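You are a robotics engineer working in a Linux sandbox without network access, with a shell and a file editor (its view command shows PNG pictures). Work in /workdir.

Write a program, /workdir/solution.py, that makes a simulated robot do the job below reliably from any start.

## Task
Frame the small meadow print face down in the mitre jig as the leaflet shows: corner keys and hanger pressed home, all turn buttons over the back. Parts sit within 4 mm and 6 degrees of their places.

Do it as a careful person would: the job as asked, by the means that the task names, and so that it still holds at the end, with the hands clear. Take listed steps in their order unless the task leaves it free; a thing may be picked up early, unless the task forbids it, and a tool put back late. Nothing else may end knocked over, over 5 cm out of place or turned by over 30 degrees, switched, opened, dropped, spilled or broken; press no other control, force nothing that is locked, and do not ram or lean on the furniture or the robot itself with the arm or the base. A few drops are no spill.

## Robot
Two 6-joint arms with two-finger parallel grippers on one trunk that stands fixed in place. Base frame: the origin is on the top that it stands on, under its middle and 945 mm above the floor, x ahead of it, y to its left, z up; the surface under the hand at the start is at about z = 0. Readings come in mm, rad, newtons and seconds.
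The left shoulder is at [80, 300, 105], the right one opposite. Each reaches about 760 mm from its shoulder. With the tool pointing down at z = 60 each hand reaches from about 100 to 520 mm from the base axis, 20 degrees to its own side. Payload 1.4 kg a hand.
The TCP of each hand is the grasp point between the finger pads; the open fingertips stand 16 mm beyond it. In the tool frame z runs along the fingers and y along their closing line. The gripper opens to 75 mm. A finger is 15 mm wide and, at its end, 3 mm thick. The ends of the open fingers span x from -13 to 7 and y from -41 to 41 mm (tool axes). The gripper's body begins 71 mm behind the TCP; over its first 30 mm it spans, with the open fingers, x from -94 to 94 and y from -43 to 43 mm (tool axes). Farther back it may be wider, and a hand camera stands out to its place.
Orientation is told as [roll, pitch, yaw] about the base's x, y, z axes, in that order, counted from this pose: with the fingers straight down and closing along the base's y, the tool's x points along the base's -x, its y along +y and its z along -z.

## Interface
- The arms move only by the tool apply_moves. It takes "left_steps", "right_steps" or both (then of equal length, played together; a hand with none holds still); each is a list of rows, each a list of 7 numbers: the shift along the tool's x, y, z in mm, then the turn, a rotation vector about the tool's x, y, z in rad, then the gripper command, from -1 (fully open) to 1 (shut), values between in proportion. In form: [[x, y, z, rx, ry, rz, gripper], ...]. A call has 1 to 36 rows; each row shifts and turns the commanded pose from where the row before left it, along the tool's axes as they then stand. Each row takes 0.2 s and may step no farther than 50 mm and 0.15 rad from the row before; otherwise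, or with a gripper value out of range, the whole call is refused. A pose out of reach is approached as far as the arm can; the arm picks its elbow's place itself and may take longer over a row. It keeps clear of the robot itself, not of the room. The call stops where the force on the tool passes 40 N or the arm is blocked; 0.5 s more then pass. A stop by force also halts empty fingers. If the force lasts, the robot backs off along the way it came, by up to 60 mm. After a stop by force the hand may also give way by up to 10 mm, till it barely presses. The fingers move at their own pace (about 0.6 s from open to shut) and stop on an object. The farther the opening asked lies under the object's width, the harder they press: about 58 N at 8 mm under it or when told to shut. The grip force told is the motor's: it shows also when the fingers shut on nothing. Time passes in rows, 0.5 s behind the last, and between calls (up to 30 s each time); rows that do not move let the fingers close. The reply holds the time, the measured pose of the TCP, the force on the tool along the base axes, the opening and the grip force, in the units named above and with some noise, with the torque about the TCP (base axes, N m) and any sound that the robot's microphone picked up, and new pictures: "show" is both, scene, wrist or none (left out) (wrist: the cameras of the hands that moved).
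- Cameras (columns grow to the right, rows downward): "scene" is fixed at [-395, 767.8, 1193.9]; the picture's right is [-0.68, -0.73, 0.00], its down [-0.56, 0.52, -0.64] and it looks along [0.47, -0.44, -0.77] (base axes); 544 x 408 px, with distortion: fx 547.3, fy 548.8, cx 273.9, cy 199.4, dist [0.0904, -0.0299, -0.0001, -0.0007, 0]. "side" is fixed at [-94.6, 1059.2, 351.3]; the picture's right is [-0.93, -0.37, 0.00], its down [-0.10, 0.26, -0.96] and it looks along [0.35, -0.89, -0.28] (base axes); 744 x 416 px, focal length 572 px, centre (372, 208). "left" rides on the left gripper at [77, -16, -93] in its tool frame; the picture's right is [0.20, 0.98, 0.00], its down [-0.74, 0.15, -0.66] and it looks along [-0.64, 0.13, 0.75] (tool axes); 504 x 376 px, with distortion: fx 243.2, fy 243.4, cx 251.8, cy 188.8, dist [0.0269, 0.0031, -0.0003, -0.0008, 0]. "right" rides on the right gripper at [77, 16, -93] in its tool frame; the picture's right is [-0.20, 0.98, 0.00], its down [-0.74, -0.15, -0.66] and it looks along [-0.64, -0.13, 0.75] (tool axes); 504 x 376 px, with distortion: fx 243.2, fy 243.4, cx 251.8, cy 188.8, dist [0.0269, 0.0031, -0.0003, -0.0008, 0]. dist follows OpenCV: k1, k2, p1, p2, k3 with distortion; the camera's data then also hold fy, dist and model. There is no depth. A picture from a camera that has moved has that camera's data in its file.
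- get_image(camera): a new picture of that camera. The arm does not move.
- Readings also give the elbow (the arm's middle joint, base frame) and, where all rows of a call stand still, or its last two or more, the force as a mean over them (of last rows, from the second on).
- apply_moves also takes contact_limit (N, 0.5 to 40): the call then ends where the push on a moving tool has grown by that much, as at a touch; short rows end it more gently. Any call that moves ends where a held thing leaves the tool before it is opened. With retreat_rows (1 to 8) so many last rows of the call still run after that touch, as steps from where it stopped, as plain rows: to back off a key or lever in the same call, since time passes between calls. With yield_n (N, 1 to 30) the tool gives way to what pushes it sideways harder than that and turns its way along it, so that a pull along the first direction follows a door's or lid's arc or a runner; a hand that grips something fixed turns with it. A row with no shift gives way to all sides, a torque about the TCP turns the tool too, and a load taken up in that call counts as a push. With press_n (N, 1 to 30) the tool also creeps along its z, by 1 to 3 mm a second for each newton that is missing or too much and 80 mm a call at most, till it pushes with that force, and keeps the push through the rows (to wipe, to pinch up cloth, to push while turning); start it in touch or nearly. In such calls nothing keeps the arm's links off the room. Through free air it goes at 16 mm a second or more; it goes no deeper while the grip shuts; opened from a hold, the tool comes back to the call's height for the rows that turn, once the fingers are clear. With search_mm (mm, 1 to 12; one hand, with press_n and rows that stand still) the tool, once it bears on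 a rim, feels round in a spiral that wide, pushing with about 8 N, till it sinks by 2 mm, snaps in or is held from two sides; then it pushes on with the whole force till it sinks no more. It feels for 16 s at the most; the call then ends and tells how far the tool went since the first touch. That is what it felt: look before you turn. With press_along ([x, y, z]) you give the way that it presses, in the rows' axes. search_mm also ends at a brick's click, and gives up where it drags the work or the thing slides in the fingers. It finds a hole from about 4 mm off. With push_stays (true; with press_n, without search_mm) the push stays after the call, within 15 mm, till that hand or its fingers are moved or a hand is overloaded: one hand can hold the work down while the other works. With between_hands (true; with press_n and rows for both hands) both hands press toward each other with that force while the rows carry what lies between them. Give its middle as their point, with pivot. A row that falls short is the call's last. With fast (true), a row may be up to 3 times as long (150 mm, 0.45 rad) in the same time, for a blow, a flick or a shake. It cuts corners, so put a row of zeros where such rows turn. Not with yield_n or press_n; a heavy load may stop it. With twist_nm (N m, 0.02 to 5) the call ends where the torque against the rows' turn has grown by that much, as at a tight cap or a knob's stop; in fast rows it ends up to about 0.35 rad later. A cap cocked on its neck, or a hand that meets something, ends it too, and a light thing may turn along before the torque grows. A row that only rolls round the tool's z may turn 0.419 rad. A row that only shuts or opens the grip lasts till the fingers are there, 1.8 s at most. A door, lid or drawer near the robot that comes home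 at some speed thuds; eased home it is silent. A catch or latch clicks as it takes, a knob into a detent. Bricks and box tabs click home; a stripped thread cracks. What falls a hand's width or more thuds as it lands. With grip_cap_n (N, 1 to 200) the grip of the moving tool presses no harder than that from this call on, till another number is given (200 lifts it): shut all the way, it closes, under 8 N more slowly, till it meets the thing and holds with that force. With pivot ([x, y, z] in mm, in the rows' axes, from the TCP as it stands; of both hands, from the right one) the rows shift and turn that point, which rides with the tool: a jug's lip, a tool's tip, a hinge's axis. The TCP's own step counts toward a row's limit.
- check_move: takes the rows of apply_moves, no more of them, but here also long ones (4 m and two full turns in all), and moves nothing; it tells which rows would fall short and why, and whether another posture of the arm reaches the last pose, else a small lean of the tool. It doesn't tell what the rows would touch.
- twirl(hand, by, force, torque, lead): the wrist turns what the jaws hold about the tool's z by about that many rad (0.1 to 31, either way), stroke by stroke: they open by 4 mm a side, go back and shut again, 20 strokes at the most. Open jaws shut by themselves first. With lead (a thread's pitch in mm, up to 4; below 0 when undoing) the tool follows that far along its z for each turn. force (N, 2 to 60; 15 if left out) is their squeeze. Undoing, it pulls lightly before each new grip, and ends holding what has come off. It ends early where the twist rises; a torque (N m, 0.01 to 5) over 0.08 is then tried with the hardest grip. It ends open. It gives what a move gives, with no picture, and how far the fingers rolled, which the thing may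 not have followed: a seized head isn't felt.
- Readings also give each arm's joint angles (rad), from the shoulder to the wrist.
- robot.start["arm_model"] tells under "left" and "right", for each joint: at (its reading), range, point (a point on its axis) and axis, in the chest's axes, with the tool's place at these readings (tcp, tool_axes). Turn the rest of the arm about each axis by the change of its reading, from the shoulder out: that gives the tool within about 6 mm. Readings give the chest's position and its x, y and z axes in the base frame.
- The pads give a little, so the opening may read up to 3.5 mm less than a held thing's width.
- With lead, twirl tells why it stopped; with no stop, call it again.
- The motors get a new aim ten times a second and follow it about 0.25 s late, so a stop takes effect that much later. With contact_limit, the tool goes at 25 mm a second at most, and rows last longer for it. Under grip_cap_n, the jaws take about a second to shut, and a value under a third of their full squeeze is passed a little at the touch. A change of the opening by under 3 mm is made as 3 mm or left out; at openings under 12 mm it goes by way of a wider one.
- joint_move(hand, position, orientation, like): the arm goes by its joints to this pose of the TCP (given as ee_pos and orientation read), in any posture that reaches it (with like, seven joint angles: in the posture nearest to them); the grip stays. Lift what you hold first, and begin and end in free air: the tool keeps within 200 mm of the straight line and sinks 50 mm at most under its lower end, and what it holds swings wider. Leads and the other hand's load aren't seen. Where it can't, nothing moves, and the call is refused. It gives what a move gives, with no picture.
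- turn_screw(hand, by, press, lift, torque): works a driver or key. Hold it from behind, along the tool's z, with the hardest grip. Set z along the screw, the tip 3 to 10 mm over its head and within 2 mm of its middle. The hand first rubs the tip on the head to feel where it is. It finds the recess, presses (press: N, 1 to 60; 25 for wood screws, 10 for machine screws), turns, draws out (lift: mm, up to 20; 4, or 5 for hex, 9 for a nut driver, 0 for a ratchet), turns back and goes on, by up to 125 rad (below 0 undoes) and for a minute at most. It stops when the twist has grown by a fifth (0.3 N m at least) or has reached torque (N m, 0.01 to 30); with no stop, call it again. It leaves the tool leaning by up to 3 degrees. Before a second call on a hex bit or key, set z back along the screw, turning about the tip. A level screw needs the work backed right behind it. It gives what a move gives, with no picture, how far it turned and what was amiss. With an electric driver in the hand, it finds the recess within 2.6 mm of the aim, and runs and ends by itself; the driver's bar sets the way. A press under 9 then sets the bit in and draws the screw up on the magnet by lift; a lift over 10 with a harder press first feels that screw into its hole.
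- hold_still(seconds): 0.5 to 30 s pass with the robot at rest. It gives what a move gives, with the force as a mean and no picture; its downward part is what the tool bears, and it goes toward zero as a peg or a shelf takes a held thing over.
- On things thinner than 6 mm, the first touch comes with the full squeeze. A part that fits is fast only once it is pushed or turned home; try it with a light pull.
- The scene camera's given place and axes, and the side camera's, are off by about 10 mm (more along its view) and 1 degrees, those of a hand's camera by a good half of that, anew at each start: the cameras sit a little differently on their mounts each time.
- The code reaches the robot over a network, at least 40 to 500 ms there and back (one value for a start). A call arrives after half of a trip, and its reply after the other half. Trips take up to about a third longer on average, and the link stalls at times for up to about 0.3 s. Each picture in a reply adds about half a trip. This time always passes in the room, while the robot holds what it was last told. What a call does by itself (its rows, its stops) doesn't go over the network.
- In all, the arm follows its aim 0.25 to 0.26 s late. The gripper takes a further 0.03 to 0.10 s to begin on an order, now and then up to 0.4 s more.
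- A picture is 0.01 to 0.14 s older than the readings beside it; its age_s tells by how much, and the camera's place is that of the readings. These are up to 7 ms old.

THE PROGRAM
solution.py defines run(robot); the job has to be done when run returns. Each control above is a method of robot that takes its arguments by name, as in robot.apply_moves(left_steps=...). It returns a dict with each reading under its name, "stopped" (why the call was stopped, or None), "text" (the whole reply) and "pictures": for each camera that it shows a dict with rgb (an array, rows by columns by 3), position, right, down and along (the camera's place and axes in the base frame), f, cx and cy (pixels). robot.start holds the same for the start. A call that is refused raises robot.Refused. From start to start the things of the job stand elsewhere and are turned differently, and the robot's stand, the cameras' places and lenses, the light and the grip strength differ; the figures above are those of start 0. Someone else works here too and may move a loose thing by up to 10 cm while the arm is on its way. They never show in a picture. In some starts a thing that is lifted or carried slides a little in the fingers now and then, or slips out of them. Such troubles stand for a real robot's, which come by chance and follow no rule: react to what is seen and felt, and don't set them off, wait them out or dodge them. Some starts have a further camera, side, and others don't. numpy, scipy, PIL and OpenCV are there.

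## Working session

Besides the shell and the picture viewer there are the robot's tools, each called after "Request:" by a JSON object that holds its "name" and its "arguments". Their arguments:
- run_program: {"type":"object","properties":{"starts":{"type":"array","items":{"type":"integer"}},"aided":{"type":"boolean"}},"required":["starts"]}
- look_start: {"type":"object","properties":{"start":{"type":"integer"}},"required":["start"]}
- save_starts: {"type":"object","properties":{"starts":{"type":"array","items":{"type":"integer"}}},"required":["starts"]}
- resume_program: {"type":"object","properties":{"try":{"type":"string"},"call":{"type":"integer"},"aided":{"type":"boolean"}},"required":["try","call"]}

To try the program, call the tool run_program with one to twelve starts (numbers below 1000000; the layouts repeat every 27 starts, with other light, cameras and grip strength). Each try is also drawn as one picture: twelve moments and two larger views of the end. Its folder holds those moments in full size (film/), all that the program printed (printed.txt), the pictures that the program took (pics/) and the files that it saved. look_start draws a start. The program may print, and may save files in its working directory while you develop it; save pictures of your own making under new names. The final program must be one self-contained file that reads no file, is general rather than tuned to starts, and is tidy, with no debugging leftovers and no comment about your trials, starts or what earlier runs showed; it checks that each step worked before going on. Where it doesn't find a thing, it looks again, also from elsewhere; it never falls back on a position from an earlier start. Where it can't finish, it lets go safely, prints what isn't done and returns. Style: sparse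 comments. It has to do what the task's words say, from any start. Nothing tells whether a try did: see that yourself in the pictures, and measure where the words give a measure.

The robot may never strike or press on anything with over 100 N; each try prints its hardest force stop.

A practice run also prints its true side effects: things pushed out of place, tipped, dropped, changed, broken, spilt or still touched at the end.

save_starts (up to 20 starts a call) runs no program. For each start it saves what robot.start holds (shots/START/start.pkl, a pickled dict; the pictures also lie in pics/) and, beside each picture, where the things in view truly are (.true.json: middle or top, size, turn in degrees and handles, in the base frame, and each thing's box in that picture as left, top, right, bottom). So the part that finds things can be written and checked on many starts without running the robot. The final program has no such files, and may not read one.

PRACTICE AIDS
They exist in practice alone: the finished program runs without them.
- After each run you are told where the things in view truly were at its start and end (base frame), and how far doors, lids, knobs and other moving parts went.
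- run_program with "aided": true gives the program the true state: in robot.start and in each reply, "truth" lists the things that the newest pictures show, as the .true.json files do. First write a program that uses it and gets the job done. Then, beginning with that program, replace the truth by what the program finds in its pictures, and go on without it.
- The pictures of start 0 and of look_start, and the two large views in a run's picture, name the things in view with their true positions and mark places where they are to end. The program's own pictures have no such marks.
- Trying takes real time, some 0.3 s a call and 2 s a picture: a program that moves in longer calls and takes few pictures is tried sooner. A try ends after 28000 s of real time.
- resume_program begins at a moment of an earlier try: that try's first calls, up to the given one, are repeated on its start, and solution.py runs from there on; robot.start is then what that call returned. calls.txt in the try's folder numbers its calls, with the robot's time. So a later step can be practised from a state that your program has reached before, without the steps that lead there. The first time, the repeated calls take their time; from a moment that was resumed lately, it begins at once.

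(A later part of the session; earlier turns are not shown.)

Request:
{"name": "run_program", "arguments": {"starts": [1,3,4,5,7,8,11,12,13,19,25,26], "aided": true}}

```text
start 1: the program ran to its end; ended at 991 s after 565 calls; force stops 0; side effects: none; picture: runs/028_start1/film.png
truly, at the start (base frame, mm): long walnut moulding middle [264.0, 86.0, 11.0], turned 8.0 degrees; short walnut moulding middle [497.0, 304.0, 11.0], turned 8.0 degrees; long walnut moulding middle [309.0, 456.0, 11.0], turned 13.0 degrees; short walnut moulding middle [319.0, 229.0, 11.0], turned -5.0 degrees; acrylic glazing middle [478.0, -410.0, 70.0], turned 15.0 degrees; window mount middle [496.0, -479.0, 70.0], turned 15.0 degrees; small meadow print middle [468.0, -375.0, 70.0], turned 15.0 degrees; foam filler sheet middle [487.0, -446.0, 70.0], turned 15.0 degrees; hardboard back middle [506.0, -517.0, 70.0], turned 15.0 degrees; dovetail key middle [177.0, -503.0, 8.0], turned 178.0 degrees; dovetail key middle [217.0, -246.0, 8.0], turned 38.0 degrees; dovetail key middle [262.0, -472.0, 8.0], turned 22.0 degrees; dovetail key middle [285.0, -312.0, 8.0], turned 165.0 degrees; press-on hanger middle [350.0, -568.0, 5.0], turned -145.0 degrees; sixth turn button middle [329.0, 230.0, 26.0], turned to 0.0 degrees (shut 0.0, open 110.0); third turn button middle [507.0, 307.0, 26.0], turned to 0.0 degrees (shut 0.0, open 110.0)
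truly, at the end (base frame, mm): long walnut moulding middle [374.0, -85.0, 23.0], turned 90.0 degrees; short walnut moulding middle [300.0, 15.0, 23.0], turned 180.0 degrees; long walnut moulding middle [226.0, -85.0, 23.0], turned -90.0 degrees; short walnut moulding middle [300.0, -185.0, 23.0], turned 0.0 degrees; acrylic glazing middle [302.0, -81.0, 28.0], turned -90.0 degrees; window mount middle [496.0, -479.0, 70.0], turned 15.0 degrees; small meadow print middle [468.0, -375.0, 70.0], turned 15.0 degrees; foam filler sheet middle [487.0, -446.0, 70.0], turned 15.0 degrees; hardboard back middle [506.0, -517.0, 70.0], turned 15.0 degrees; dovetail key middle [375.0, -185.0, 28.0], turned -90.0 degrees; dovetail key middle [225.0, -185.0, 28.0], turned 0.0 degrees; dovetail key middle [375.0, 15.0, 28.0], turned -180.0 degrees; dovetail key middle [225.0, 15.0, 28.0], turned -89.0 degrees; press-on hanger middle [350.0, -568.0, 5.0], turned -145.0 degrees; sixth turn button middle [310.0, -183.0, 38.0], turned to 0.0 degrees (shut 0.0, open 110.0); fifth turn button middle [228.0, -135.0, 38.0], turned to 0.0 degrees (shut 0.0, open 110.0)
truly, parts that move: sixth turn button turns from 0 (shut) to 110 (open) degrees: 0 at the start, 0 to 0 on the way, 0 at the end; third turn button turns from 0 (shut) to 110 (open) degrees: 0 at the start, 0 to 0 on the way, -0 at the end; fourth turn button turns from 0 (shut) to 110 (open) degrees: 0 at the start, 0 to 0 on the way, 0 at the end; first turn button turns from 0 (shut) to 110 (open) degrees: 0 at the start, 0 to 0 on the way, 0 at the end; second turn button turns from 0 (shut) to 110 (open) degrees: 0 at the start, 0 to 0 on the way, 0 at the end; fifth turn button turns from 0 (shut) to 110 (open) degrees: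 0 at the start, 0 to 0 on the way, 0 at the end
<run_path>.Failed: the glazing does not lie flat in the frame

start 3: the simulator could not run this start; take another

start 4: the program ran to its end; ended at 1548 s after 826 calls; force stops 0; side effects: none; picture: runs/028_start4/film.png
truly, at the start (base frame, mm): long walnut moulding middle [283.0, 107.0, 11.0], turned -167.0 degrees; short walnut moulding middle [359.0, 297.0, 11.0], turned 0.0 degrees; long walnut moulding middle [323.0, 399.0, 11.0], turned -27.0 degrees; short walnut moulding middle [333.0, 209.0, 11.0], turned -161.0 degrees; acrylic glazing middle [440.0, -385.0, 70.0], turned 0.0 degrees; window mount middle [440.0, -457.0, 70.0], turned 0.0 degrees; small meadow print middle [440.0, -349.0, 70.0], turned 0.0 degrees; foam filler sheet middle [440.0, -422.0, 70.0], turned 0.0 degrees; hardboard back middle [440.0, -497.0, 70.0], turned 0.0 degrees; dovetail key middle [309.0, -443.0, 8.0], turned 95.0 degrees; dovetail key middle [283.0, -283.0, 8.0], turned 89.0 degrees; dovetail key middle [174.0, -334.0, 8.0], turned 98.0 degrees; dovetail key middle [297.0, -593.0, 8.0], turned -50.0 degrees; press-on hanger middle [124.0, -475.0, 5.0], turned 156.0 degrees; third turn button middle [369.0, 299.0, 26.0], turned to 0.0 degrees (shut 0.0, open 110.0); fifth turn button middle [368.0, 378.0, 26.0], turned to 0.0 degrees (shut 0.0, open 110.0)
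truly, at the end (base frame, mm): long walnut moulding middle [374.0, -85.0, 23.0], turned 90.0 degrees; short walnut moulding middle [300.0, -185.0, 23.0], turned 0.0 degrees; long walnut moulding middle [226.0, -86.0, 23.0], turned -90.0 degrees; short walnut moulding middle [300.0, 15.0, 23.0], turned 180.0 degrees; acrylic glazing middle [299.0, -86.0, 21.0], turned -91.0 degrees; window mount middle [299.0, -86.0, 23.0], turned -91.0 degrees; small meadow print middle [301.0, -86.0, 25.0], turned -90.0 degrees; foam filler sheet middle [299.0, -85.0, 28.0], turned -91.0 degrees; hardboard back middle [300.0, -84.0, 35.0], turned -91.0 degrees; dovetail key middle [225.0, -185.0, 28.0], turned 0.0 degrees; dovetail key middle [375.0, 15.0, 28.0], turned -179.0 degrees; dovetail key middle [225.0, 14.0, 28.0], turned -90.0 degrees; dovetail key middle [374.0, -185.0, 28.0], turned 91.0 degrees; third turn button middle [300.0, -173.0, 38.0], turned to 89.7 degrees (shut 0.0, open 110.0); fifth turn button middle [238.0, -125.0, 38.0], turned to 90.1 degrees (shut 0.0, open 110.0); slotted sheet holder middle [440.0, -423.0, 13.0], turned -90.0 degrees
truly, parts that move: third turn button turns from 0 (shut) to 110 (open) degrees: 0 at the start, 0 to 89.7 on the way, 89.7 at the end; fifth turn button turns from 0 (shut) to 110 (open) degrees: 0 at the start, 0 to 90.1 on the way, 90.1 at the end; fourth turn button turns from 0 (shut) to 110 (open) degrees: 0 at the start, 0 to 89.6 on the way, 89.6 at the end; sixth turn button turns from 0 (shut) to 110 (open) degrees: 0 at the start, 0 to 90.1 on the way, 90.1 at the end; second turn button turns from 0 (shut) to 110 (open) degrees: 0 at the start, 0 to 89.7 on the way, 89.7 at the end; first turn button turns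 from 0 (shut) to 110 (open) degrees: 0 at the start, 0 to 89.8 on the way, 89.8 at the end
DONE

start 5: the program ran to its end; ended at 1688 s after 939 calls; force stops 0; side effects: none; picture: runs/028_start5/film.png
truly, at the start (base frame, mm): long walnut moulding middle [408.0, 188.0, 11.0], turned -6.0 degrees; short walnut moulding middle [117.0, 103.0, 11.0], turned 174.0 degrees; long walnut moulding middle [394.0, 398.0, 11.0], turned 19.0 degrees; short walnut moulding middle [323.0, 276.0, 11.0], turned -178.0 degrees; acrylic glazing middle [450.0, -386.0, 70.0], turned -4.0 degrees; window mount middle [445.0, -458.0, 70.0], turned -4.0 degrees; small meadow print middle [453.0, -350.0, 70.0], turned -4.0 degrees; foam filler sheet middle [448.0, -423.0, 70.0], turned -4.0 degrees; hardboard back middle [442.0, -497.0, 70.0], turned -4.0 degrees; dovetail key middle [151.0, -534.0, 8.0], turned -5.0 degrees; dovetail key middle [371.0, -556.0, 8.0], turned 15.0 degrees; dovetail key middle [345.0, -274.0, 8.0], turned -63.0 degrees; dovetail key middle [174.0, -475.0, 8.0], turned -60.0 degrees; press-on hanger middle [279.0, -469.0, 5.0], turned 3.0 degrees; sixth turn button middle [313.0, 274.0, 26.0], turned to 0.0 degrees (shut 0.0, open 110.0); fourth turn button middle [366.0, 390.0, 26.0], turned to 0.0 degrees (shut 0.0, open 110.0)
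truly, at the end (base frame, mm): long walnut moulding middle [226.0, -85.0, 23.0], turned -90.0 degrees; short walnut moulding middle [300.0, -185.0, 23.0], turned 0.0 degrees; long walnut moulding middle [374.0, -85.0, 23.0], turned 90.0 degrees; short walnut moulding middle [300.0, 14.0, 23.0], turned 180.0 degrees; acrylic glazing middle [301.0, -84.0, 21.0], turned -90.0 degrees; window mount middle [299.0, -86.0, 23.0], turned -90.0 degrees; small meadow print middle [298.0, -86.0, 25.0], turned -90.0 degrees; foam filler sheet middle [298.0, -86.0, 28.0], turned -90.0 degrees; hardboard back middle [298.0, -86.0, 35.0], turned -90.0 degrees; dovetail key middle [374.0, -185.0, 28.0], turned 90.0 degrees; dovetail key middle [225.0, -185.0, 28.0], turned -180.0 degrees; dovetail key middle [225.0, 15.0, 28.0], turned 90.0 degrees; press-on hanger middle [330.0, -86.0, 38.0], turned -87.0 degrees; third turn button middle [300.0, -172.0, 38.0], turned to 89.3 degrees (shut 0.0, open 110.0); second turn button middle [238.0, -125.0, 38.0], turned to 90.1 degrees (shut 0.0, open 110.0); slotted sheet holder middle [448.0, -422.0, 13.0], turned -95.0 degrees
truly, parts that move: sixth turn button turns from 0 (shut) to 110 (open) degrees: 0 at the start, 0 to 90.3 on the way, 90.3 at the end; fourth turn button turns from 0 (shut) to 110 (open) degrees: 0 at the start, 0 to 89.6 on the way, 89.6 at the end; third turn button turns from 0 (shut) to 110 (open) degrees: 0 at the start, 0 to 89.4 on the way, 89.3 at the end; first turn button turns from 0 (shut) to 110 (open) degrees: 0 at the start, 0 to 89.7 on the way, 89.7 at the end; second turn button turns from 0 (shut) to 110 (open) degrees: 0 at the start, 0 to 90.1 on the way, 90.1 at the end; fifth turn button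 turns from 0 (shut) to 110 (open) degrees: 0 at the start, 0 to 90.4 on the way, 90.4 at the end
DONE

start 7: the program ran to its end; ended at 630 s after 296 calls; force stops 0; side effects: none; picture: runs/028_start7/film.png
truly, at the start (base frame, mm): long walnut moulding middle [499.0, 367.0, 11.0], turned -4.0 degrees; short walnut moulding middle [485.0, 456.0, 11.0], turned 15.0 degrees; long walnut moulding middle [390.0, 604.0, 11.0], turned 0.0 degrees; short walnut moulding middle [176.0, 458.0, 11.0], turned 159.0 degrees; acrylic glazing middle [507.0, -185.0, 70.0], turned -3.0 degrees; window mount middle [504.0, -259.0, 70.0], turned -3.0 degrees; small meadow print middle [510.0, -151.0, 70.0], turned -3.0 degrees; foam filler sheet middle [506.0, -224.0, 70.0], turned -3.0 degrees; hardboard back middle [502.0, -298.0, 70.0], turned -3.0 degrees; dovetail key middle [375.0, -236.0, 8.0], turned -85.0 degrees; dovetail key middle [258.0, -115.0, 8.0], turned -38.0 degrees; dovetail key middle [103.0, -151.0, 8.0], turned -64.0 degrees; dovetail key middle [337.0, -305.0, 8.0], turned -58.0 degrees; press-on hanger middle [306.0, -352.0, 5.0], turned -94.0 degrees; first turn button middle [470.0, 371.0, 26.0], turned to 0.0 degrees (shut 0.0, open 110.0); second turn button middle [549.0, 366.0, 26.0], turned to 0.0 degrees (shut 0.0, open 110.0)
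truly, at the end (base frame, mm): long walnut moulding middle [226.0, 114.0, 23.0], turned -90.0 degrees; short walnut moulding middle [299.0, 215.0, 23.0], turned 180.0 degrees; long walnut moulding middle [374.0, 114.0, 23.0], turned 90.0 degrees; short walnut moulding middle [300.0, 15.0, 23.0], turned 0.0 degrees; acrylic glazing middle [507.0, -185.0, 70.0], turned -3.0 degrees; window mount middle [504.0, -259.0, 70.0], turned -3.0 degrees; small meadow print middle [510.0, -151.0, 70.0], turned -3.0 degrees; foam filler sheet middle [506.0, -224.0, 70.0], turned -3.0 degrees; hardboard back middle [502.0, -298.0, 70.0], turned -3.0 degrees; dovetail key middle [375.0, -236.0, 8.0], turned -85.0 degrees; dovetail key middle [258.0, -115.0, 8.0], turned -38.0 degrees; dovetail key middle [337.0, -305.0, 8.0], turned -58.0 degrees; press-on hanger middle [306.0, -352.0, 5.0], turned -94.0 degrees; third turn button middle [289.0, 213.0, 38.0], turned to 0.0 degrees (shut 0.0, open 110.0); first turn button middle [228.0, 144.0, 38.0], turned to 0.0 degrees (shut 0.0, open 110.0); second turn button middle [228.0, 65.0, 38.0], turned to 0.0 degrees (shut 0.0, open 110.0)
truly, parts that move: first turn button turns from 0 (shut) to 110 (open) degrees: 0 at the start, 0 to 0 on the way, 0 at the end; second turn button turns from 0 (shut) to 110 (open) degrees: 0 at the start, 0 to 0 on the way, 0 at the end; sixth turn button turns from 0 (shut) to 110 (open) degrees: 0 at the start, 0 to 0 on the way, 0 at the end; fourth turn button turns from 0 (shut) to 110 (open) degrees: 0 at the start, 0 to 0 on the way, 0 at the end; third turn button turns from 0 (shut) to 110 (open) degrees: 0 at the start, 0 to 0 on the way, 0 at the end; fifth turn button turns from 0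 (shut) to 110 (open) degrees: 0 at the start, 0 to 0 on the way, 0 at the end
<run_path>.Failed: not found: key

start 8: the program ran to its end; ended at 610 s after 297 calls; force stops 0; side effects: none; picture: runs/028_start8/film.png
truly, at the start (base frame, mm): long walnut moulding middle [289.0, 147.0, 11.0], turned -2.0 degrees; short walnut moulding middle [375.0, 287.0, 11.0], turned -1.0 degrees; long walnut moulding middle [453.0, 390.0, 11.0], turned 21.0 degrees; short walnut moulding middle [267.0, 214.0, 11.0], turned 7.0 degrees; acrylic glazing middle [421.0, -389.0, 70.0], turned -3.0 degrees; window mount middle [417.0, -461.0, 70.0], turned -3.0 degrees; small meadow print middle [423.0, -353.0, 70.0], turned -3.0 degrees; foam filler sheet middle [419.0, -426.0, 70.0], turned -3.0 degrees; hardboard back middle [416.0, -500.0, 70.0], turned -3.0 degrees; dovetail key middle [216.0, -312.0, 8.0], turned -154.0 degrees; dovetail key middle [165.0, -196.0, 8.0], turned 175.0 degrees; dovetail key middle [488.0, -579.0, 8.0], turned -149.0 degrees; press-on hanger middle [389.0, -273.0, 5.0], turned 82.0 degrees; third turn button middle [385.0, 289.0, 26.0], turned to 0.0 degrees (shut 0.0, open 110.0); fourth turn button middle [425.0, 382.0, 26.0], turned to 0.0 degrees (shut 0.0, open 110.0); sixth turn button middle [277.0, 218.0, 26.0], turned to 0.0 degrees (shut 0.0, open 110.0)
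truly, at the end (base frame, mm): long walnut moulding middle [374.0, -85.0, 23.0], turned 90.0 degrees; short walnut moulding middle [300.0, -185.0, 23.0], turned 0.0 degrees; long walnut moulding middle [226.0, -86.0, 23.0], turned -90.0 degrees; short walnut moulding middle [300.0, 14.0, 23.0], turned 180.0 degrees; acrylic glazing middle [421.0, -389.0, 70.0], turned -3.0 degrees; window mount middle [417.0, -461.0, 70.0], turned -3.0 degrees; small meadow print middle [423.0, -353.0, 70.0], turned -3.0 degrees; foam filler sheet middle [419.0, -426.0, 70.0], turned -3.0 degrees; hardboard back middle [416.0, -500.0, 70.0], turned -3.0 degrees; dovetail key middle [216.0, -312.0, 8.0], turned -154.0 degrees; dovetail key middle [165.0, -196.0, 8.0], turned 175.0 degrees; dovetail key middle [488.0, -579.0, 8.0], turned -149.0 degrees; press-on hanger middle [389.0, -273.0, 5.0], turned 82.0 degrees; third turn button middle [310.0, -183.0, 38.0], turned to 0.0 degrees (shut 0.0, open 110.0); fifth turn button middle [228.0, -135.0, 38.0], turned to 0.0 degrees (shut 0.0, open 110.0); slotted sheet holder middle [419.0, -426.0, 13.0], turned -93.0 degrees
truly, parts that move: third turn button turns from 0 (shut) to 110 (open) degrees: 0 at the start, 0 to 0 on the way, 0 at the end; fourth turn button turns from 0 (shut) to 110 (open) degrees: 0 at the start, 0 to 0 on the way, 0 at the end; sixth turn button turns from 0 (shut) to 110 (open) degrees: 0 at the start, 0 to 0 on the way, 0 at the end; first turn button turns from 0 (shut) to 110 (open) degrees: 0 at the start, 0 to 0 on the way, 0 at the end; second turn button turns from 0 (shut) to 110 (open) degrees: 0 at the start, 0 to 0 on the way, 0 at the end; fifth turn button turns from 0 (shut) to 110 (open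) degrees: 0 at the start, 0 to 0 on the way, 0 at the end
<run_path>.Failed: not found: key

start 11: the program ran to its end; ended at 2278 s after 1372 calls; force stops 0; side effects: none; picture: runs/028_start11/film.png
truly, at the start (base frame, mm): long walnut moulding middle [255.0, 360.0, 11.0], turned -3.0 degrees; short walnut moulding middle [411.0, 536.0, 11.0], turned 6.0 degrees; long walnut moulding middle [414.0, 598.0, 11.0], turned 2.0 degrees; short walnut moulding middle [418.0, 451.0, 11.0], turned -13.0 degrees; acrylic glazing middle [396.0, -180.0, 70.0], turned 5.0 degrees; window mount middle [402.0, -252.0, 70.0], turned 5.0 degrees; small meadow print middle [393.0, -144.0, 70.0], turned 5.0 degrees; foam filler sheet middle [399.0, -217.0, 70.0], turned 5.0 degrees; hardboard back middle [405.0, -291.0, 70.0], turned 5.0 degrees; dovetail key middle [80.0, -181.0, 8.0], turned -146.0 degrees; dovetail key middle [164.0, -377.0, 8.0], turned -93.0 degrees; dovetail key middle [464.0, -377.0, 8.0], turned 61.0 degrees; dovetail key middle [361.0, -381.0, 8.0], turned 39.0 degrees; press-on hanger middle [221.0, -110.0, 5.0], turned 41.0 degrees; second turn button middle [305.0, 359.0, 26.0], turned to 0.0 degrees (shut 0.0, open 110.0); sixth turn button middle [428.0, 451.0, 26.0], turned to 0.0 degrees (shut 0.0, open 110.0)
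truly, at the end (base frame, mm): long walnut moulding middle [374.0, 115.0, 23.0], turned 90.0 degrees; short walnut moulding middle [300.0, 215.0, 23.0], turned 180.0 degrees; long walnut moulding middle [226.0, 115.0, 23.0], turned -90.0 degrees; short walnut moulding middle [300.0, 15.0, 23.0], turned 0.0 degrees; acrylic glazing middle [396.0, -180.0, 70.0], turned 5.0 degrees; window mount middle [402.0, -252.0, 70.0], turned 5.0 degrees; small meadow print middle [393.0, -144.0, 70.0], turned 5.0 degrees; foam filler sheet middle [399.0, -217.0, 70.0], turned 5.0 degrees; hardboard back middle [405.0, -291.0, 70.0], turned 5.0 degrees; dovetail key middle [80.0, -181.0, 8.0], turned -146.0 degrees; dovetail key middle [375.0, 15.0, 28.0], turned 90.0 degrees; press-on hanger middle [221.0, -110.0, 5.0], turned 41.0 degrees; third turn button middle [290.0, 213.0, 38.0], turned to 0.0 degrees (shut 0.0, open 110.0); fourth turn button middle [228.0, 145.0, 38.0], turned to 0.0 degrees (shut 0.0, open 110.0); second turn button middle [372.0, 165.0, 38.0], turned to 0.0 degrees (shut 0.0, open 110.0); slotted sheet holder middle [399.0, -218.0, 13.0], turned -85.0 degrees
truly, parts that move: second turn button turns from 0 (shut) to 110 (open) degrees: 0 at the start, 0 to 0 on the way, 0 at the end; sixth turn button turns from 0 (shut) to 110 (open) degrees: 0 at the start, 0 to 0 on the way, 0 at the end; first turn button turns from 0 (shut) to 110 (open) degrees: 0 at the start, 0 to 0 on the way, 0 at the end; third turn button turns from 0 (shut) to 110 (open) degrees: 0 at the start, 0 to 0 on the way, 0 at the end; fourth turn button turns from 0 (shut) to 110 (open) degrees: 0 at the start, 0 to 0 on the way, 0 at the end; fifth turn button turns from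 0 (shut) to 110 (open) degrees: 0 at the start, 0 to 0 on the way, -0 at the end
<run_path>.Failed: not found: key

start 12: the program ran to its end; ended at 489 s after 240 calls; force stops 0; side effects: none; picture: runs/028_start12/film.png
truly, at the start (base frame, mm): long walnut moulding middle [290.0, 338.0, 11.0], turned -28.0 degrees; short walnut moulding middle [306.0, 507.0, 11.0], turned -11.0 degrees; long walnut moulding middle [285.0, 640.0, 11.0], turned 22.0 degrees; short walnut moulding middle [353.0, 443.0, 11.0], turned 0.0 degrees; acrylic glazing middle [477.0, -178.0, 70.0], turned 6.0 degrees; window mount middle [484.0, -249.0, 70.0], turned 6.0 degrees; small meadow print middle [473.0, -142.0, 70.0], turned 6.0 degrees; foam filler sheet middle [480.0, -215.0, 70.0], turned 6.0 degrees; hardboard back middle [488.0, -288.0, 70.0], turned 6.0 degrees; dovetail key middle [189.0, -208.0, 8.0], turned -101.0 degrees; dovetail key middle [330.0, -305.0, 8.0], turned -51.0 degrees; dovetail key middle [406.0, -355.0, 8.0], turned -124.0 degrees; dovetail key middle [223.0, -384.0, 8.0], turned -88.0 degrees; press-on hanger middle [243.0, -39.0, 5.0], turned 1.0 degrees; second turn button middle [335.0, 316.0, 26.0], turned to 0.0 degrees (shut 0.0, open 110.0); first turn button middle [265.0, 353.0, 26.0], turned to 0.0 degrees (shut 0.0, open 110.0)
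truly, at the end (base frame, mm): long walnut moulding middle [374.0, 115.0, 23.0], turned 90.0 degrees; short walnut moulding middle [300.0, 15.0, 23.0], turned 0.0 degrees; long walnut moulding middle [226.0, 115.0, 23.0], turned -90.0 degrees; short walnut moulding middle [299.0, 215.0, 23.0], turned 180.0 degrees; acrylic glazing middle [477.0, -178.0, 70.0], turned 6.0 degrees; window mount middle [484.0, -249.0, 70.0], turned 6.0 degrees; small meadow print middle [473.0, -142.0, 70.0], turned 6.0 degrees; foam filler sheet middle [480.0, -215.0, 70.0], turned 6.0 degrees; hardboard back middle [488.0, -288.0, 70.0], turned 6.0 degrees; dovetail key middle [189.0, -206.0, 8.0], turned -101.0 degrees; dovetail key middle [330.0, -305.0, 8.0], turned -51.0 degrees; dovetail key middle [406.0, -355.0, 8.0], turned -124.0 degrees; dovetail key middle [223.0, -384.0, 8.0], turned -88.0 degrees; sixth turn button middle [289.0, 213.0, 38.0], turned to 0.0 degrees (shut 0.0, open 110.0); fourth turn button middle [228.0, 144.0, 38.0], turned to 0.0 degrees (shut 0.0, open 110.0); second turn button middle [372.0, 165.0, 38.0], turned to 0.0 degrees (shut 0.0, open 110.0)
truly, parts that move: second turn button turns from 0 (shut) to 110 (open) degrees: 0 at the start, 0 to 0 on the way, 0 at the end; first turn button turns from 0 (shut) to 110 (open) degrees: 0 at the start, 0 to 0 on the way, 0 at the end; sixth turn button turns from 0 (shut) to 110 (open) degrees: 0 at the start, 0 to 0 on the way, 0 at the end; third turn button turns from 0 (shut) to 110 (open) degrees: 0 at the start, 0 to 0 on the way, 0 at the end; fourth turn button turns from 0 (shut) to 110 (open) degrees: 0 at the start, 0 to 0 on the way, 0 at the end; fifth turn button turns from 0 (shut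) to 110 (open) degrees: 0 at the start, 0 to 0 on the way, 0 at the end
<run_path>.Short: the left arm was stopped: out of reach

start 13: the program ran to its end; ended at 1145 s after 588 calls; force stops 0; side effects: none; picture: runs/028_start13/film.png
truly, at the start (base frame, mm): long walnut moulding middle [254.0, 106.0, 11.0], turned 7.0 degrees; short walnut moulding middle [300.0, 301.0, 11.0], turned 8.0 degrees; long walnut moulding middle [311.0, 363.0, 11.0], turned 0.0 degrees; short walnut moulding middle [322.0, 185.0, 11.0], turned 7.0 degrees; acrylic glazing middle [427.0, -398.0, 70.0], turned -5.0 degrees; window mount middle [421.0, -469.0, 70.0], turned -5.0 degrees; small meadow print middle [431.0, -360.0, 70.0], turned -5.0 degrees; foam filler sheet middle [424.0, -435.0, 70.0], turned -5.0 degrees; hardboard back middle [417.0, -509.0, 70.0], turned -5.0 degrees; dovetail key middle [176.0, -436.0, 8.0], turned 22.0 degrees; dovetail key middle [237.0, -352.0, 8.0], turned 72.0 degrees; dovetail key middle [443.0, -283.0, 8.0], turned 72.0 degrees; dovetail key middle [459.0, -588.0, 8.0], turned -123.0 degrees; press-on hanger middle [356.0, -278.0, 5.0], turned 109.0 degrees; fifth turn button middle [361.0, 365.0, 26.0], turned to 0.0 degrees (shut 0.0, open 110.0); third turn button middle [310.0, 304.0, 26.0], turned to 0.0 degrees (shut 0.0, open 110.0)
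truly, at the end (base frame, mm): long walnut moulding middle [374.0, -85.0, 23.0], turned 90.0 degrees; short walnut moulding middle [300.0, 15.0, 23.0], turned -180.0 degrees; long walnut moulding middle [226.0, -85.0, 23.0], turned -90.0 degrees; short walnut moulding middle [299.0, -185.0, 23.0], turned 0.0 degrees; acrylic glazing middle [301.0, -84.0, 21.0], turned -90.0 degrees; window mount middle [353.0, -91.0, 40.0], turned -16.0 degrees; small meadow print middle [431.0, -360.0, 70.0], turned -5.0 degrees; foam filler sheet middle [424.0, -435.0, 70.0], turned -5.0 degrees; hardboard back middle [417.0, -509.0, 70.0], turned -5.0 degrees; dovetail key middle [375.0, -185.0, 28.0], turned 90.0 degrees; dovetail key middle [374.0, 15.0, 28.0], turned 180.0 degrees; dovetail key middle [225.0, -185.0, 28.0], turned 180.0 degrees; press-on hanger middle [356.0, -278.0, 5.0], turned 109.0 degrees; sixth turn button middle [310.0, -183.0, 38.0], turned to 0.0 degrees (shut 0.0, open 110.0); fifth turn button middle [228.0, -135.0, 38.0], turned to 0.0 degrees (shut 0.0, open 110.0); slotted sheet holder middle [424.0, -435.0, 13.0], turned -95.0 degrees
truly, parts that move: fifth turn button turns from 0 (shut) to 110 (open) degrees: 0 at the start, 0 to 0 on the way, 0 at the end; third turn button turns from 0 (shut) to 110 (open) degrees: 0 at the start, 0 to 0 on the way, -0 at the end; fourth turn button turns from 0 (shut) to 110 (open) degrees: 0 at the start, 0 to 0 on the way, 0 at the end; first turn button turns from 0 (shut) to 110 (open) degrees: 0 at the start, 0 to 0 on the way, 0 at the end; sixth turn button turns from 0 (shut) to 110 (open) degrees: 0 at the start, 0 to 0 on the way, 0 at the end; second turn button turns from 0 (shut) to 110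 (open) degrees: 0 at the start, 0 to 0 on the way, -0 at the end
<run_path>.Failed: the left arm has no room at its goal

start 19: the program ran to its end; ended at 1797 s after 927 calls; force stops 0; side effects: none; picture: runs/028_start19/film.png
truly, at the start (base frame, mm): long walnut moulding middle [274.0, 126.0, 11.0], turned -17.0 degrees; short walnut moulding middle [240.0, 286.0, 11.0], turned -1.0 degrees; long walnut moulding middle [308.0, 374.0, 11.0], turned 1.0 degrees; short walnut moulding middle [490.0, 252.0, 11.0], turned -165.0 degrees; acrylic glazing middle [418.0, -399.0, 70.0], turned 12.0 degrees; window mount middle [433.0, -470.0, 70.0], turned 12.0 degrees; small meadow print middle [411.0, -364.0, 70.0], turned 12.0 degrees; foam filler sheet middle [426.0, -436.0, 70.0], turned 12.0 degrees; hardboard back middle [442.0, -508.0, 70.0], turned 12.0 degrees; dovetail key middle [229.0, -345.0, 8.0], turned 21.0 degrees; dovetail key middle [176.0, -461.0, 8.0], turned -96.0 degrees; dovetail key middle [316.0, -515.0, 8.0], turned -2.0 degrees; dovetail key middle [149.0, -122.0, 8.0], turned -5.0 degrees; press-on hanger middle [196.0, -503.0, 5.0], turned -79.0 degrees; fifth turn button middle [357.0, 377.0, 26.0], turned to 0.0 degrees (shut 0.0, open 110.0); sixth turn button middle [480.0, 248.0, 26.0], turned to 0.0 degrees (shut 0.0, open 110.0)
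truly, at the end (base frame, mm): long walnut moulding middle [374.0, -85.0, 23.0], turned 90.0 degrees; short walnut moulding middle [300.0, -185.0, 23.0], turned 0.0 degrees; long walnut moulding middle [226.0, -85.0, 23.0], turned -90.0 degrees; short walnut moulding middle [300.0, 15.0, 23.0], turned 180.0 degrees; window mount middle [299.0, -86.0, 23.0], turned -90.0 degrees; small meadow print middle [299.0, -86.0, 25.0], turned -90.0 degrees; foam filler sheet middle [300.0, -86.0, 28.0], turned -90.0 degrees; hardboard back middle [302.0, -83.0, 35.0], turned -90.0 degrees; dovetail key middle [375.0, -185.0, 28.0], turned 89.0 degrees; dovetail key middle [225.0, 15.0, 28.0], turned 89.0 degrees; dovetail key middle [375.0, 15.0, 28.0], turned -179.0 degrees; press-on hanger middle [333.0, -83.0, 38.0], turned -89.0 degrees; third turn button middle [300.0, -173.0, 38.0], turned to 89.3 degrees (shut 0.0, open 110.0); fifth turn button middle [238.0, -125.0, 38.0], turned to 90.1 degrees (shut 0.0, open 110.0); slotted sheet holder middle [426.0, -436.0, 13.0], turned -78.0 degrees; wave print middle [293.0, 585.0, 21.0], turned -90.0 degrees
truly, parts that move: fifth turn button turns from 0 (shut) to 110 (open) degrees: 0 at the start, 0 to 90.1 on the way, 90.1 at the end; sixth turn button turns from 0 (shut) to 110 (open) degrees: 0 at the start, 0 to 89.6 on the way, 89.6 at the end; fourth turn button turns from 0 (shut) to 110 (open) degrees: 0 at the start, 0 to 89.8 on the way, 89.8 at the end; third turn button turns from 0 (shut) to 110 (open) degrees: 0 at the start, 0 to 89.3 on the way, 89.3 at the end; first turn button turns from 0 (shut) to 110 (open) degrees: 0 at the start, 0 to 89.4 on the way, 89.4 at the end; second turn button turns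 from 0 (shut) to 110 (open) degrees: 0 at the start, 0 to 90.1 on the way, 90.1 at the end
DONE

start 25: the simulator could not run this start; take another

start 26: the program ran to its end; ended at 2075 s after 1050 calls; force stops 0; side effects: none; picture: runs/028_start26/film.png
truly, at the start (base frame, mm): long walnut moulding middle [254.0, 304.0, 11.0], turned -5.0 degrees; short walnut moulding middle [358.0, 503.0, 11.0], turned 2.0 degrees; long walnut moulding middle [366.0, 580.0, 11.0], turned -165.0 degrees; short walnut moulding middle [277.0, 401.0, 11.0], turned -7.0 degrees; acrylic glazing middle [484.0, -213.0, 70.0], turned -21.0 degrees; window mount middle [457.0, -280.0, 70.0], turned -21.0 degrees; small meadow print middle [497.0, -180.0, 70.0], turned -21.0 degrees; foam filler sheet middle [470.0, -248.0, 70.0], turned -21.0 degrees; hardboard back middle [443.0, -317.0, 70.0], turned -21.0 degrees; dovetail key middle [317.0, -222.0, 8.0], turned -32.0 degrees; dovetail key middle [175.0, -306.0, 8.0], turned -10.0 degrees; dovetail key middle [202.0, -249.0, 8.0], turned 7.0 degrees; dovetail key middle [287.0, -313.0, 8.0], turned -91.0 degrees; press-on hanger middle [246.0, -187.0, 5.0], turned 85.0 degrees; second turn button middle [303.0, 301.0, 26.0], turned to 0.0 degrees (shut 0.0, open 110.0); sixth turn button middle [288.0, 402.0, 26.0], turned to 0.0 degrees (shut 0.0, open 110.0)
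truly, at the end (base frame, mm): long walnut moulding middle [226.0, 114.0, 23.0], turned -90.0 degrees; short walnut moulding middle [300.0, 214.0, 23.0], turned 180.0 degrees; long walnut moulding middle [374.0, 114.0, 23.0], turned 90.0 degrees; short walnut moulding middle [300.0, 15.0, 23.0], turned 0.0 degrees; acrylic glazing middle [301.0, 113.0, 21.0], turned -90.0 degrees; window mount middle [298.0, 113.0, 23.0], turned -90.0 degrees; small meadow print middle [299.0, 114.0, 25.0], turned -90.0 degrees; foam filler sheet middle [299.0, 115.0, 28.0], turned -91.0 degrees; hardboard back middle [298.0, 113.0, 35.0], turned -90.0 degrees; dovetail key middle [225.0, 214.0, 28.0], turned -91.0 degrees; dovetail key middle [225.0, 14.0, 28.0], turned -1.0 degrees; dovetail key middle [374.0, 14.0, 28.0], turned -90.0 degrees; dovetail key middle [374.0, 214.0, 28.0], turned 0.0 degrees; press-on hanger middle [330.0, 113.0, 38.0], turned -92.0 degrees; third turn button middle [300.0, 202.0, 38.0], turned to 90.1 degrees (shut 0.0, open 110.0); first turn button middle [238.0, 154.0, 38.0], turned to 89.5 degrees (shut 0.0, open 110.0)
truly, parts that move: second turn button turns from 0 (shut) to 110 (open) degrees: 0 at the start, 0 to 89.2 on the way, 89.2 at the end; sixth turn button turns from 0 (shut) to 110 (open) degrees: 0 at the start, 0 to 91.9 on the way, 91.9 at the end; first turn button turns from 0 (shut) to 110 (open) degrees: 0 at the start, 0 to 89.5 on the way, 89.5 at the end; third turn button turns from 0 (shut) to 110 (open) degrees: 0 at the start, 0 to 90.1 on the way, 90.1 at the end; fourth turn button turns from 0 (shut) to 110 (open) degrees: 0 at the start, 0 to 89.6 on the way, 89.6 at the end; fifth turn button turns from 0 (shut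) to 110 (open) degrees: 0 at the start, 0 to 89.3 on the way, 89.3 at the end
DONE
```

```bash
cd /workdir; ls runs | grep 028; for s in 1 3 4 5 7 8 11 12 13 19 25 26; do echo "== $s"; grep -h "TROUBLE\|ODD\|END\|REFUSED\|leaflet\|Error" runs/028_start$s/log.txt | grep -v "'snap'}" | cut -c1-200 | head -14; done
```

```text
028_start1
028_start11
028_start12
028_start13
028_start19
028_start25
028_start26
028_start3
028_start4
028_start5
028_start7
028_start8
== 1
[69 p20] leaflet 0.75 [127.25  37.82 -12.     0.     0.     2.61]
[565 p77] END real 1687.21 cpu 111.45
== 3
== 4
[70 p20] leaflet 0.88 [130.46   2.98 -12.     0.     0.    -0.76]
[826 p116] END real 2168.89 cpu 125.13
== 5
[69 p20] leaflet 0.79 [126.07   0.75 -12.     0.     0.    -3.25]
[480 p77] TROUBLE the key was missed
[939 p128] END real 2398.38 cpu 169.8
== 7
[67 p19] leaflet 0.95 [143.04 -12.03 -12.     0.     0.     1.16]
[296 p63] END real 1295.95 cpu 95.51
== 8
[66 p19] leaflet 0.86 [141.9  -18.96 -12.     0.     0.     0.25]
[297 p60] END real 1277.4 cpu 96.2
== 11
[67 p19] leaflet 0.81 [132.63  10.11 -12.     0.     0.    -3.66]
[454 p69] TROUBLE not home
[522 p75] TROUBLE the key is not where it was put
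[725 p101] TROUBLE the key does not go in
[913 p117] TROUBLE the key does not go in
[933 p120] TROUBLE the key was missed
[942 p123] TROUBLE the key is gone
[1217 p151] TROUBLE the key does not go in
[1227 p153] TROUBLE the key is gone
[1372 p194] END real 2780.46 cpu 145.12
== 12
[67 p19] leaflet 0.98 [141.89  -0.24 -12.     0.     0.     0.01]
[234 p46] ODD apply_moves {} {'left hand out of reach, approached as far as the arm can': 'row 3 (row 3: the arm would meet the other arm; short by 14.0 mm and 0.0 rad)'}
[234 p46] TROUBLE the left arm was stopped: out of reach
[235 p46] ODD apply_moves {} {'left hand out of reach, approached as far as the arm can': 'row 1 (row 1: the arm would meet the other arm; short by 8.0 mm and 0.017 rad)'}
[240 p46] END real 1184.19 cpu 90.2
== 13
[69 p20] leaflet 0.79 [138.9   51.49 -12.     0.     0.    -1.2 ]
[588 p87] END real 1843.35 cpu 117.57
== 19
[69 p20] leaflet 0.84 [129.46 -19.38 -12.     0.     0.     1.82]
[171 p38] TROUBLE the long is gone
[873 p122] TROUBLE not home
[927 p128] END real 2452.95 cpu 144.33
== 25
== 26
[67 p19] leaflet 0.88 [132.99 -19.11 -12.     0.     0.     2.34]
[325 p53] TROUBLE the key is gone
[1050 p129] END real 2573.27 cpu 128.81
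```

```bash
cd /workdir && for s in 3 25; do ls -la runs/028_start$s; tail -3 runs/028_start$s/log.txt; cat runs/028_start$s/printed.txt | tail -3; done; echo; echo ==1; tail -42 runs/028_start1/log.txt | head -24| cut -c1-190; echo ==13; tail -42 runs/028_start13/log.txt | cut -c1-190
```

```text
total 3040
drwxr-xr-x  4 agent agent    4096 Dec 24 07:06 .
drwxr-xr-x 58 agent agent    4096 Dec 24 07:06 ..
drwxr-xr-x  2 agent agent    4096 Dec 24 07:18 .link
-rw-r--r--  1 agent agent       0 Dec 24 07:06 log.txt
drwxr-xr-x  2 agent agent    4096 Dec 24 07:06 pics
-rw-r--r--  1 agent agent 2992134 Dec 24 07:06 pics.pkl
-rw-r--r--  1 agent agent       0 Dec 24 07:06 printed.txt
-rw-r--r--  1 agent agent  100991 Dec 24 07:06 solution.py
total 5408
drwxr-xr-x  4 agent agent    4096 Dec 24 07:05 .
drwxr-xr-x 58 agent agent    4096 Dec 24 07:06 ..
drwxr-xr-x  2 agent agent    4096 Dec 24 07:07 .link
-rw-r--r--  1 agent agent       0 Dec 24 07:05 log.txt
drwxr-xr-x  2 agent agent    4096 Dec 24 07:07 pics
-rw-r--r--  1 agent agent 5411675 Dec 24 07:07 pics.pkl
-rw-r--r--  1 agent agent       0 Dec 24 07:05 printed.txt
-rw-r--r--  1 agent agent  100991 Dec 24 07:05 solution.py

==1
[560 p76] rubbed [ 0.5  -1.92 -4.57 -0.11 -0.16 -0.13] [3.7 1.1 8.9]
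[564 p77] anchor 0.94 33 [ 0.35  0.13 -0.09 -0.01  0.01 -0.02]
[564 p77] bare 15 29 [0. 0. 0. 0. 0. 0.]
[564 p77] leaving
[564 p77] Traceback (most recent call last):
  File "solution.py", line 2070, in body
    getattr(job, name)(); job.done.append(name); checkpoint(job, name)
    ~~~~~~~~~~~~~~~~~~^^
  File "solution.py", line 1886, in lay_sheets
    self.lay_sheet(name, level)
    ~~~~~~~~~~~~~~^^^^^^^^^^^^^
  File "solution.py", line 1872, in lay_sheet
    self.lay_in(name, level)
    ~~~~~~~~~~~^^^^^^^^^^^^^
  File "solution.py", line 1879, in lay_in
    self.seat(name, level)
    ~~~~~~~~~^^^^^^^^^^^^^
  File "solution.py", line 1866, in seat
    raise Failed(f'the {name} does not lie flat in the frame')
<run_path>.Failed: the glazing does not lie flat in the frame

[565 p77] Traceback (most recent call last):
  File "solution.py", line 2059, in dev_run
    try: body(job)
==13
    self.hand_over(edge_grasp(name, 24, SHEET[1], -82))
    ~~~~~~~~~~~~~~^^^^^^^^^^^^^^^^^^^^^^^^^^^^^^^^^^^^^
  File "solution.py", line 1765, in hand_over
    taker.travel(goal @ shift(z=-50))
    ~~~~~~~~~~~~^^^^^^^^^^^^^^^^^^^^^
  File "solution.py", line 883, in travel
    self.go(self.joints(T), skip)
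    ~~~~~~~^^^^^^^^^^^^^^^^^^^^^^
  File "solution.py", line 889, in go
    for leg in self.route(q, skip):
               ~~~~~~~~~~^^^^^^^^^
  File "solution.py", line 834, in route
    raise Failed(f'the {self.name} arm has no room at its goal')
<run_path>.Failed: the left arm has no room at its goal

[588 p87] Traceback (most recent call last):
  File "solution.py", line 2059, in dev_run
    try: body(job)
         ~~~~^^^^^
  File "solution.py", line 2070, in body
    getattr(job, name)(); job.done.append(name); checkpoint(job, name)
    ~~~~~~~~~~~~~~~~~~^^
  File "solution.py", line 1886, in lay_sheets
    self.lay_sheet(name, level)
    ~~~~~~~~~~~~~~^^^^^^^^^^^^^
  File "solution.py", line 1870, in lay_sheet
    self.hand_over(edge_grasp(name, 24, SHEET[1], -82))
    ~~~~~~~~~~~~~~^^^^^^^^^^^^^^^^^^^^^^^^^^^^^^^^^^^^^
  File "solution.py", line 1765, in hand_over
    taker.travel(goal @ shift(z=-50))
    ~~~~~~~~~~~~^^^^^^^^^^^^^^^^^^^^^
  File "solution.py", line 883, in travel
    self.go(self.joints(T), skip)
    ~~~~~~~^^^^^^^^^^^^^^^^^^^^^^
  File "solution.py", line 889, in go
    for leg in self.route(q, skip):
               ~~~~~~~~~~^^^^^^^^^
  File "solution.py", line 834, in route
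    raise Failed(f'the {self.name} arm has no room at its goal')
<run_path>.Failed: the left arm has no room at its goal

[588 p87] END real 1843.35 cpu 117.57
```

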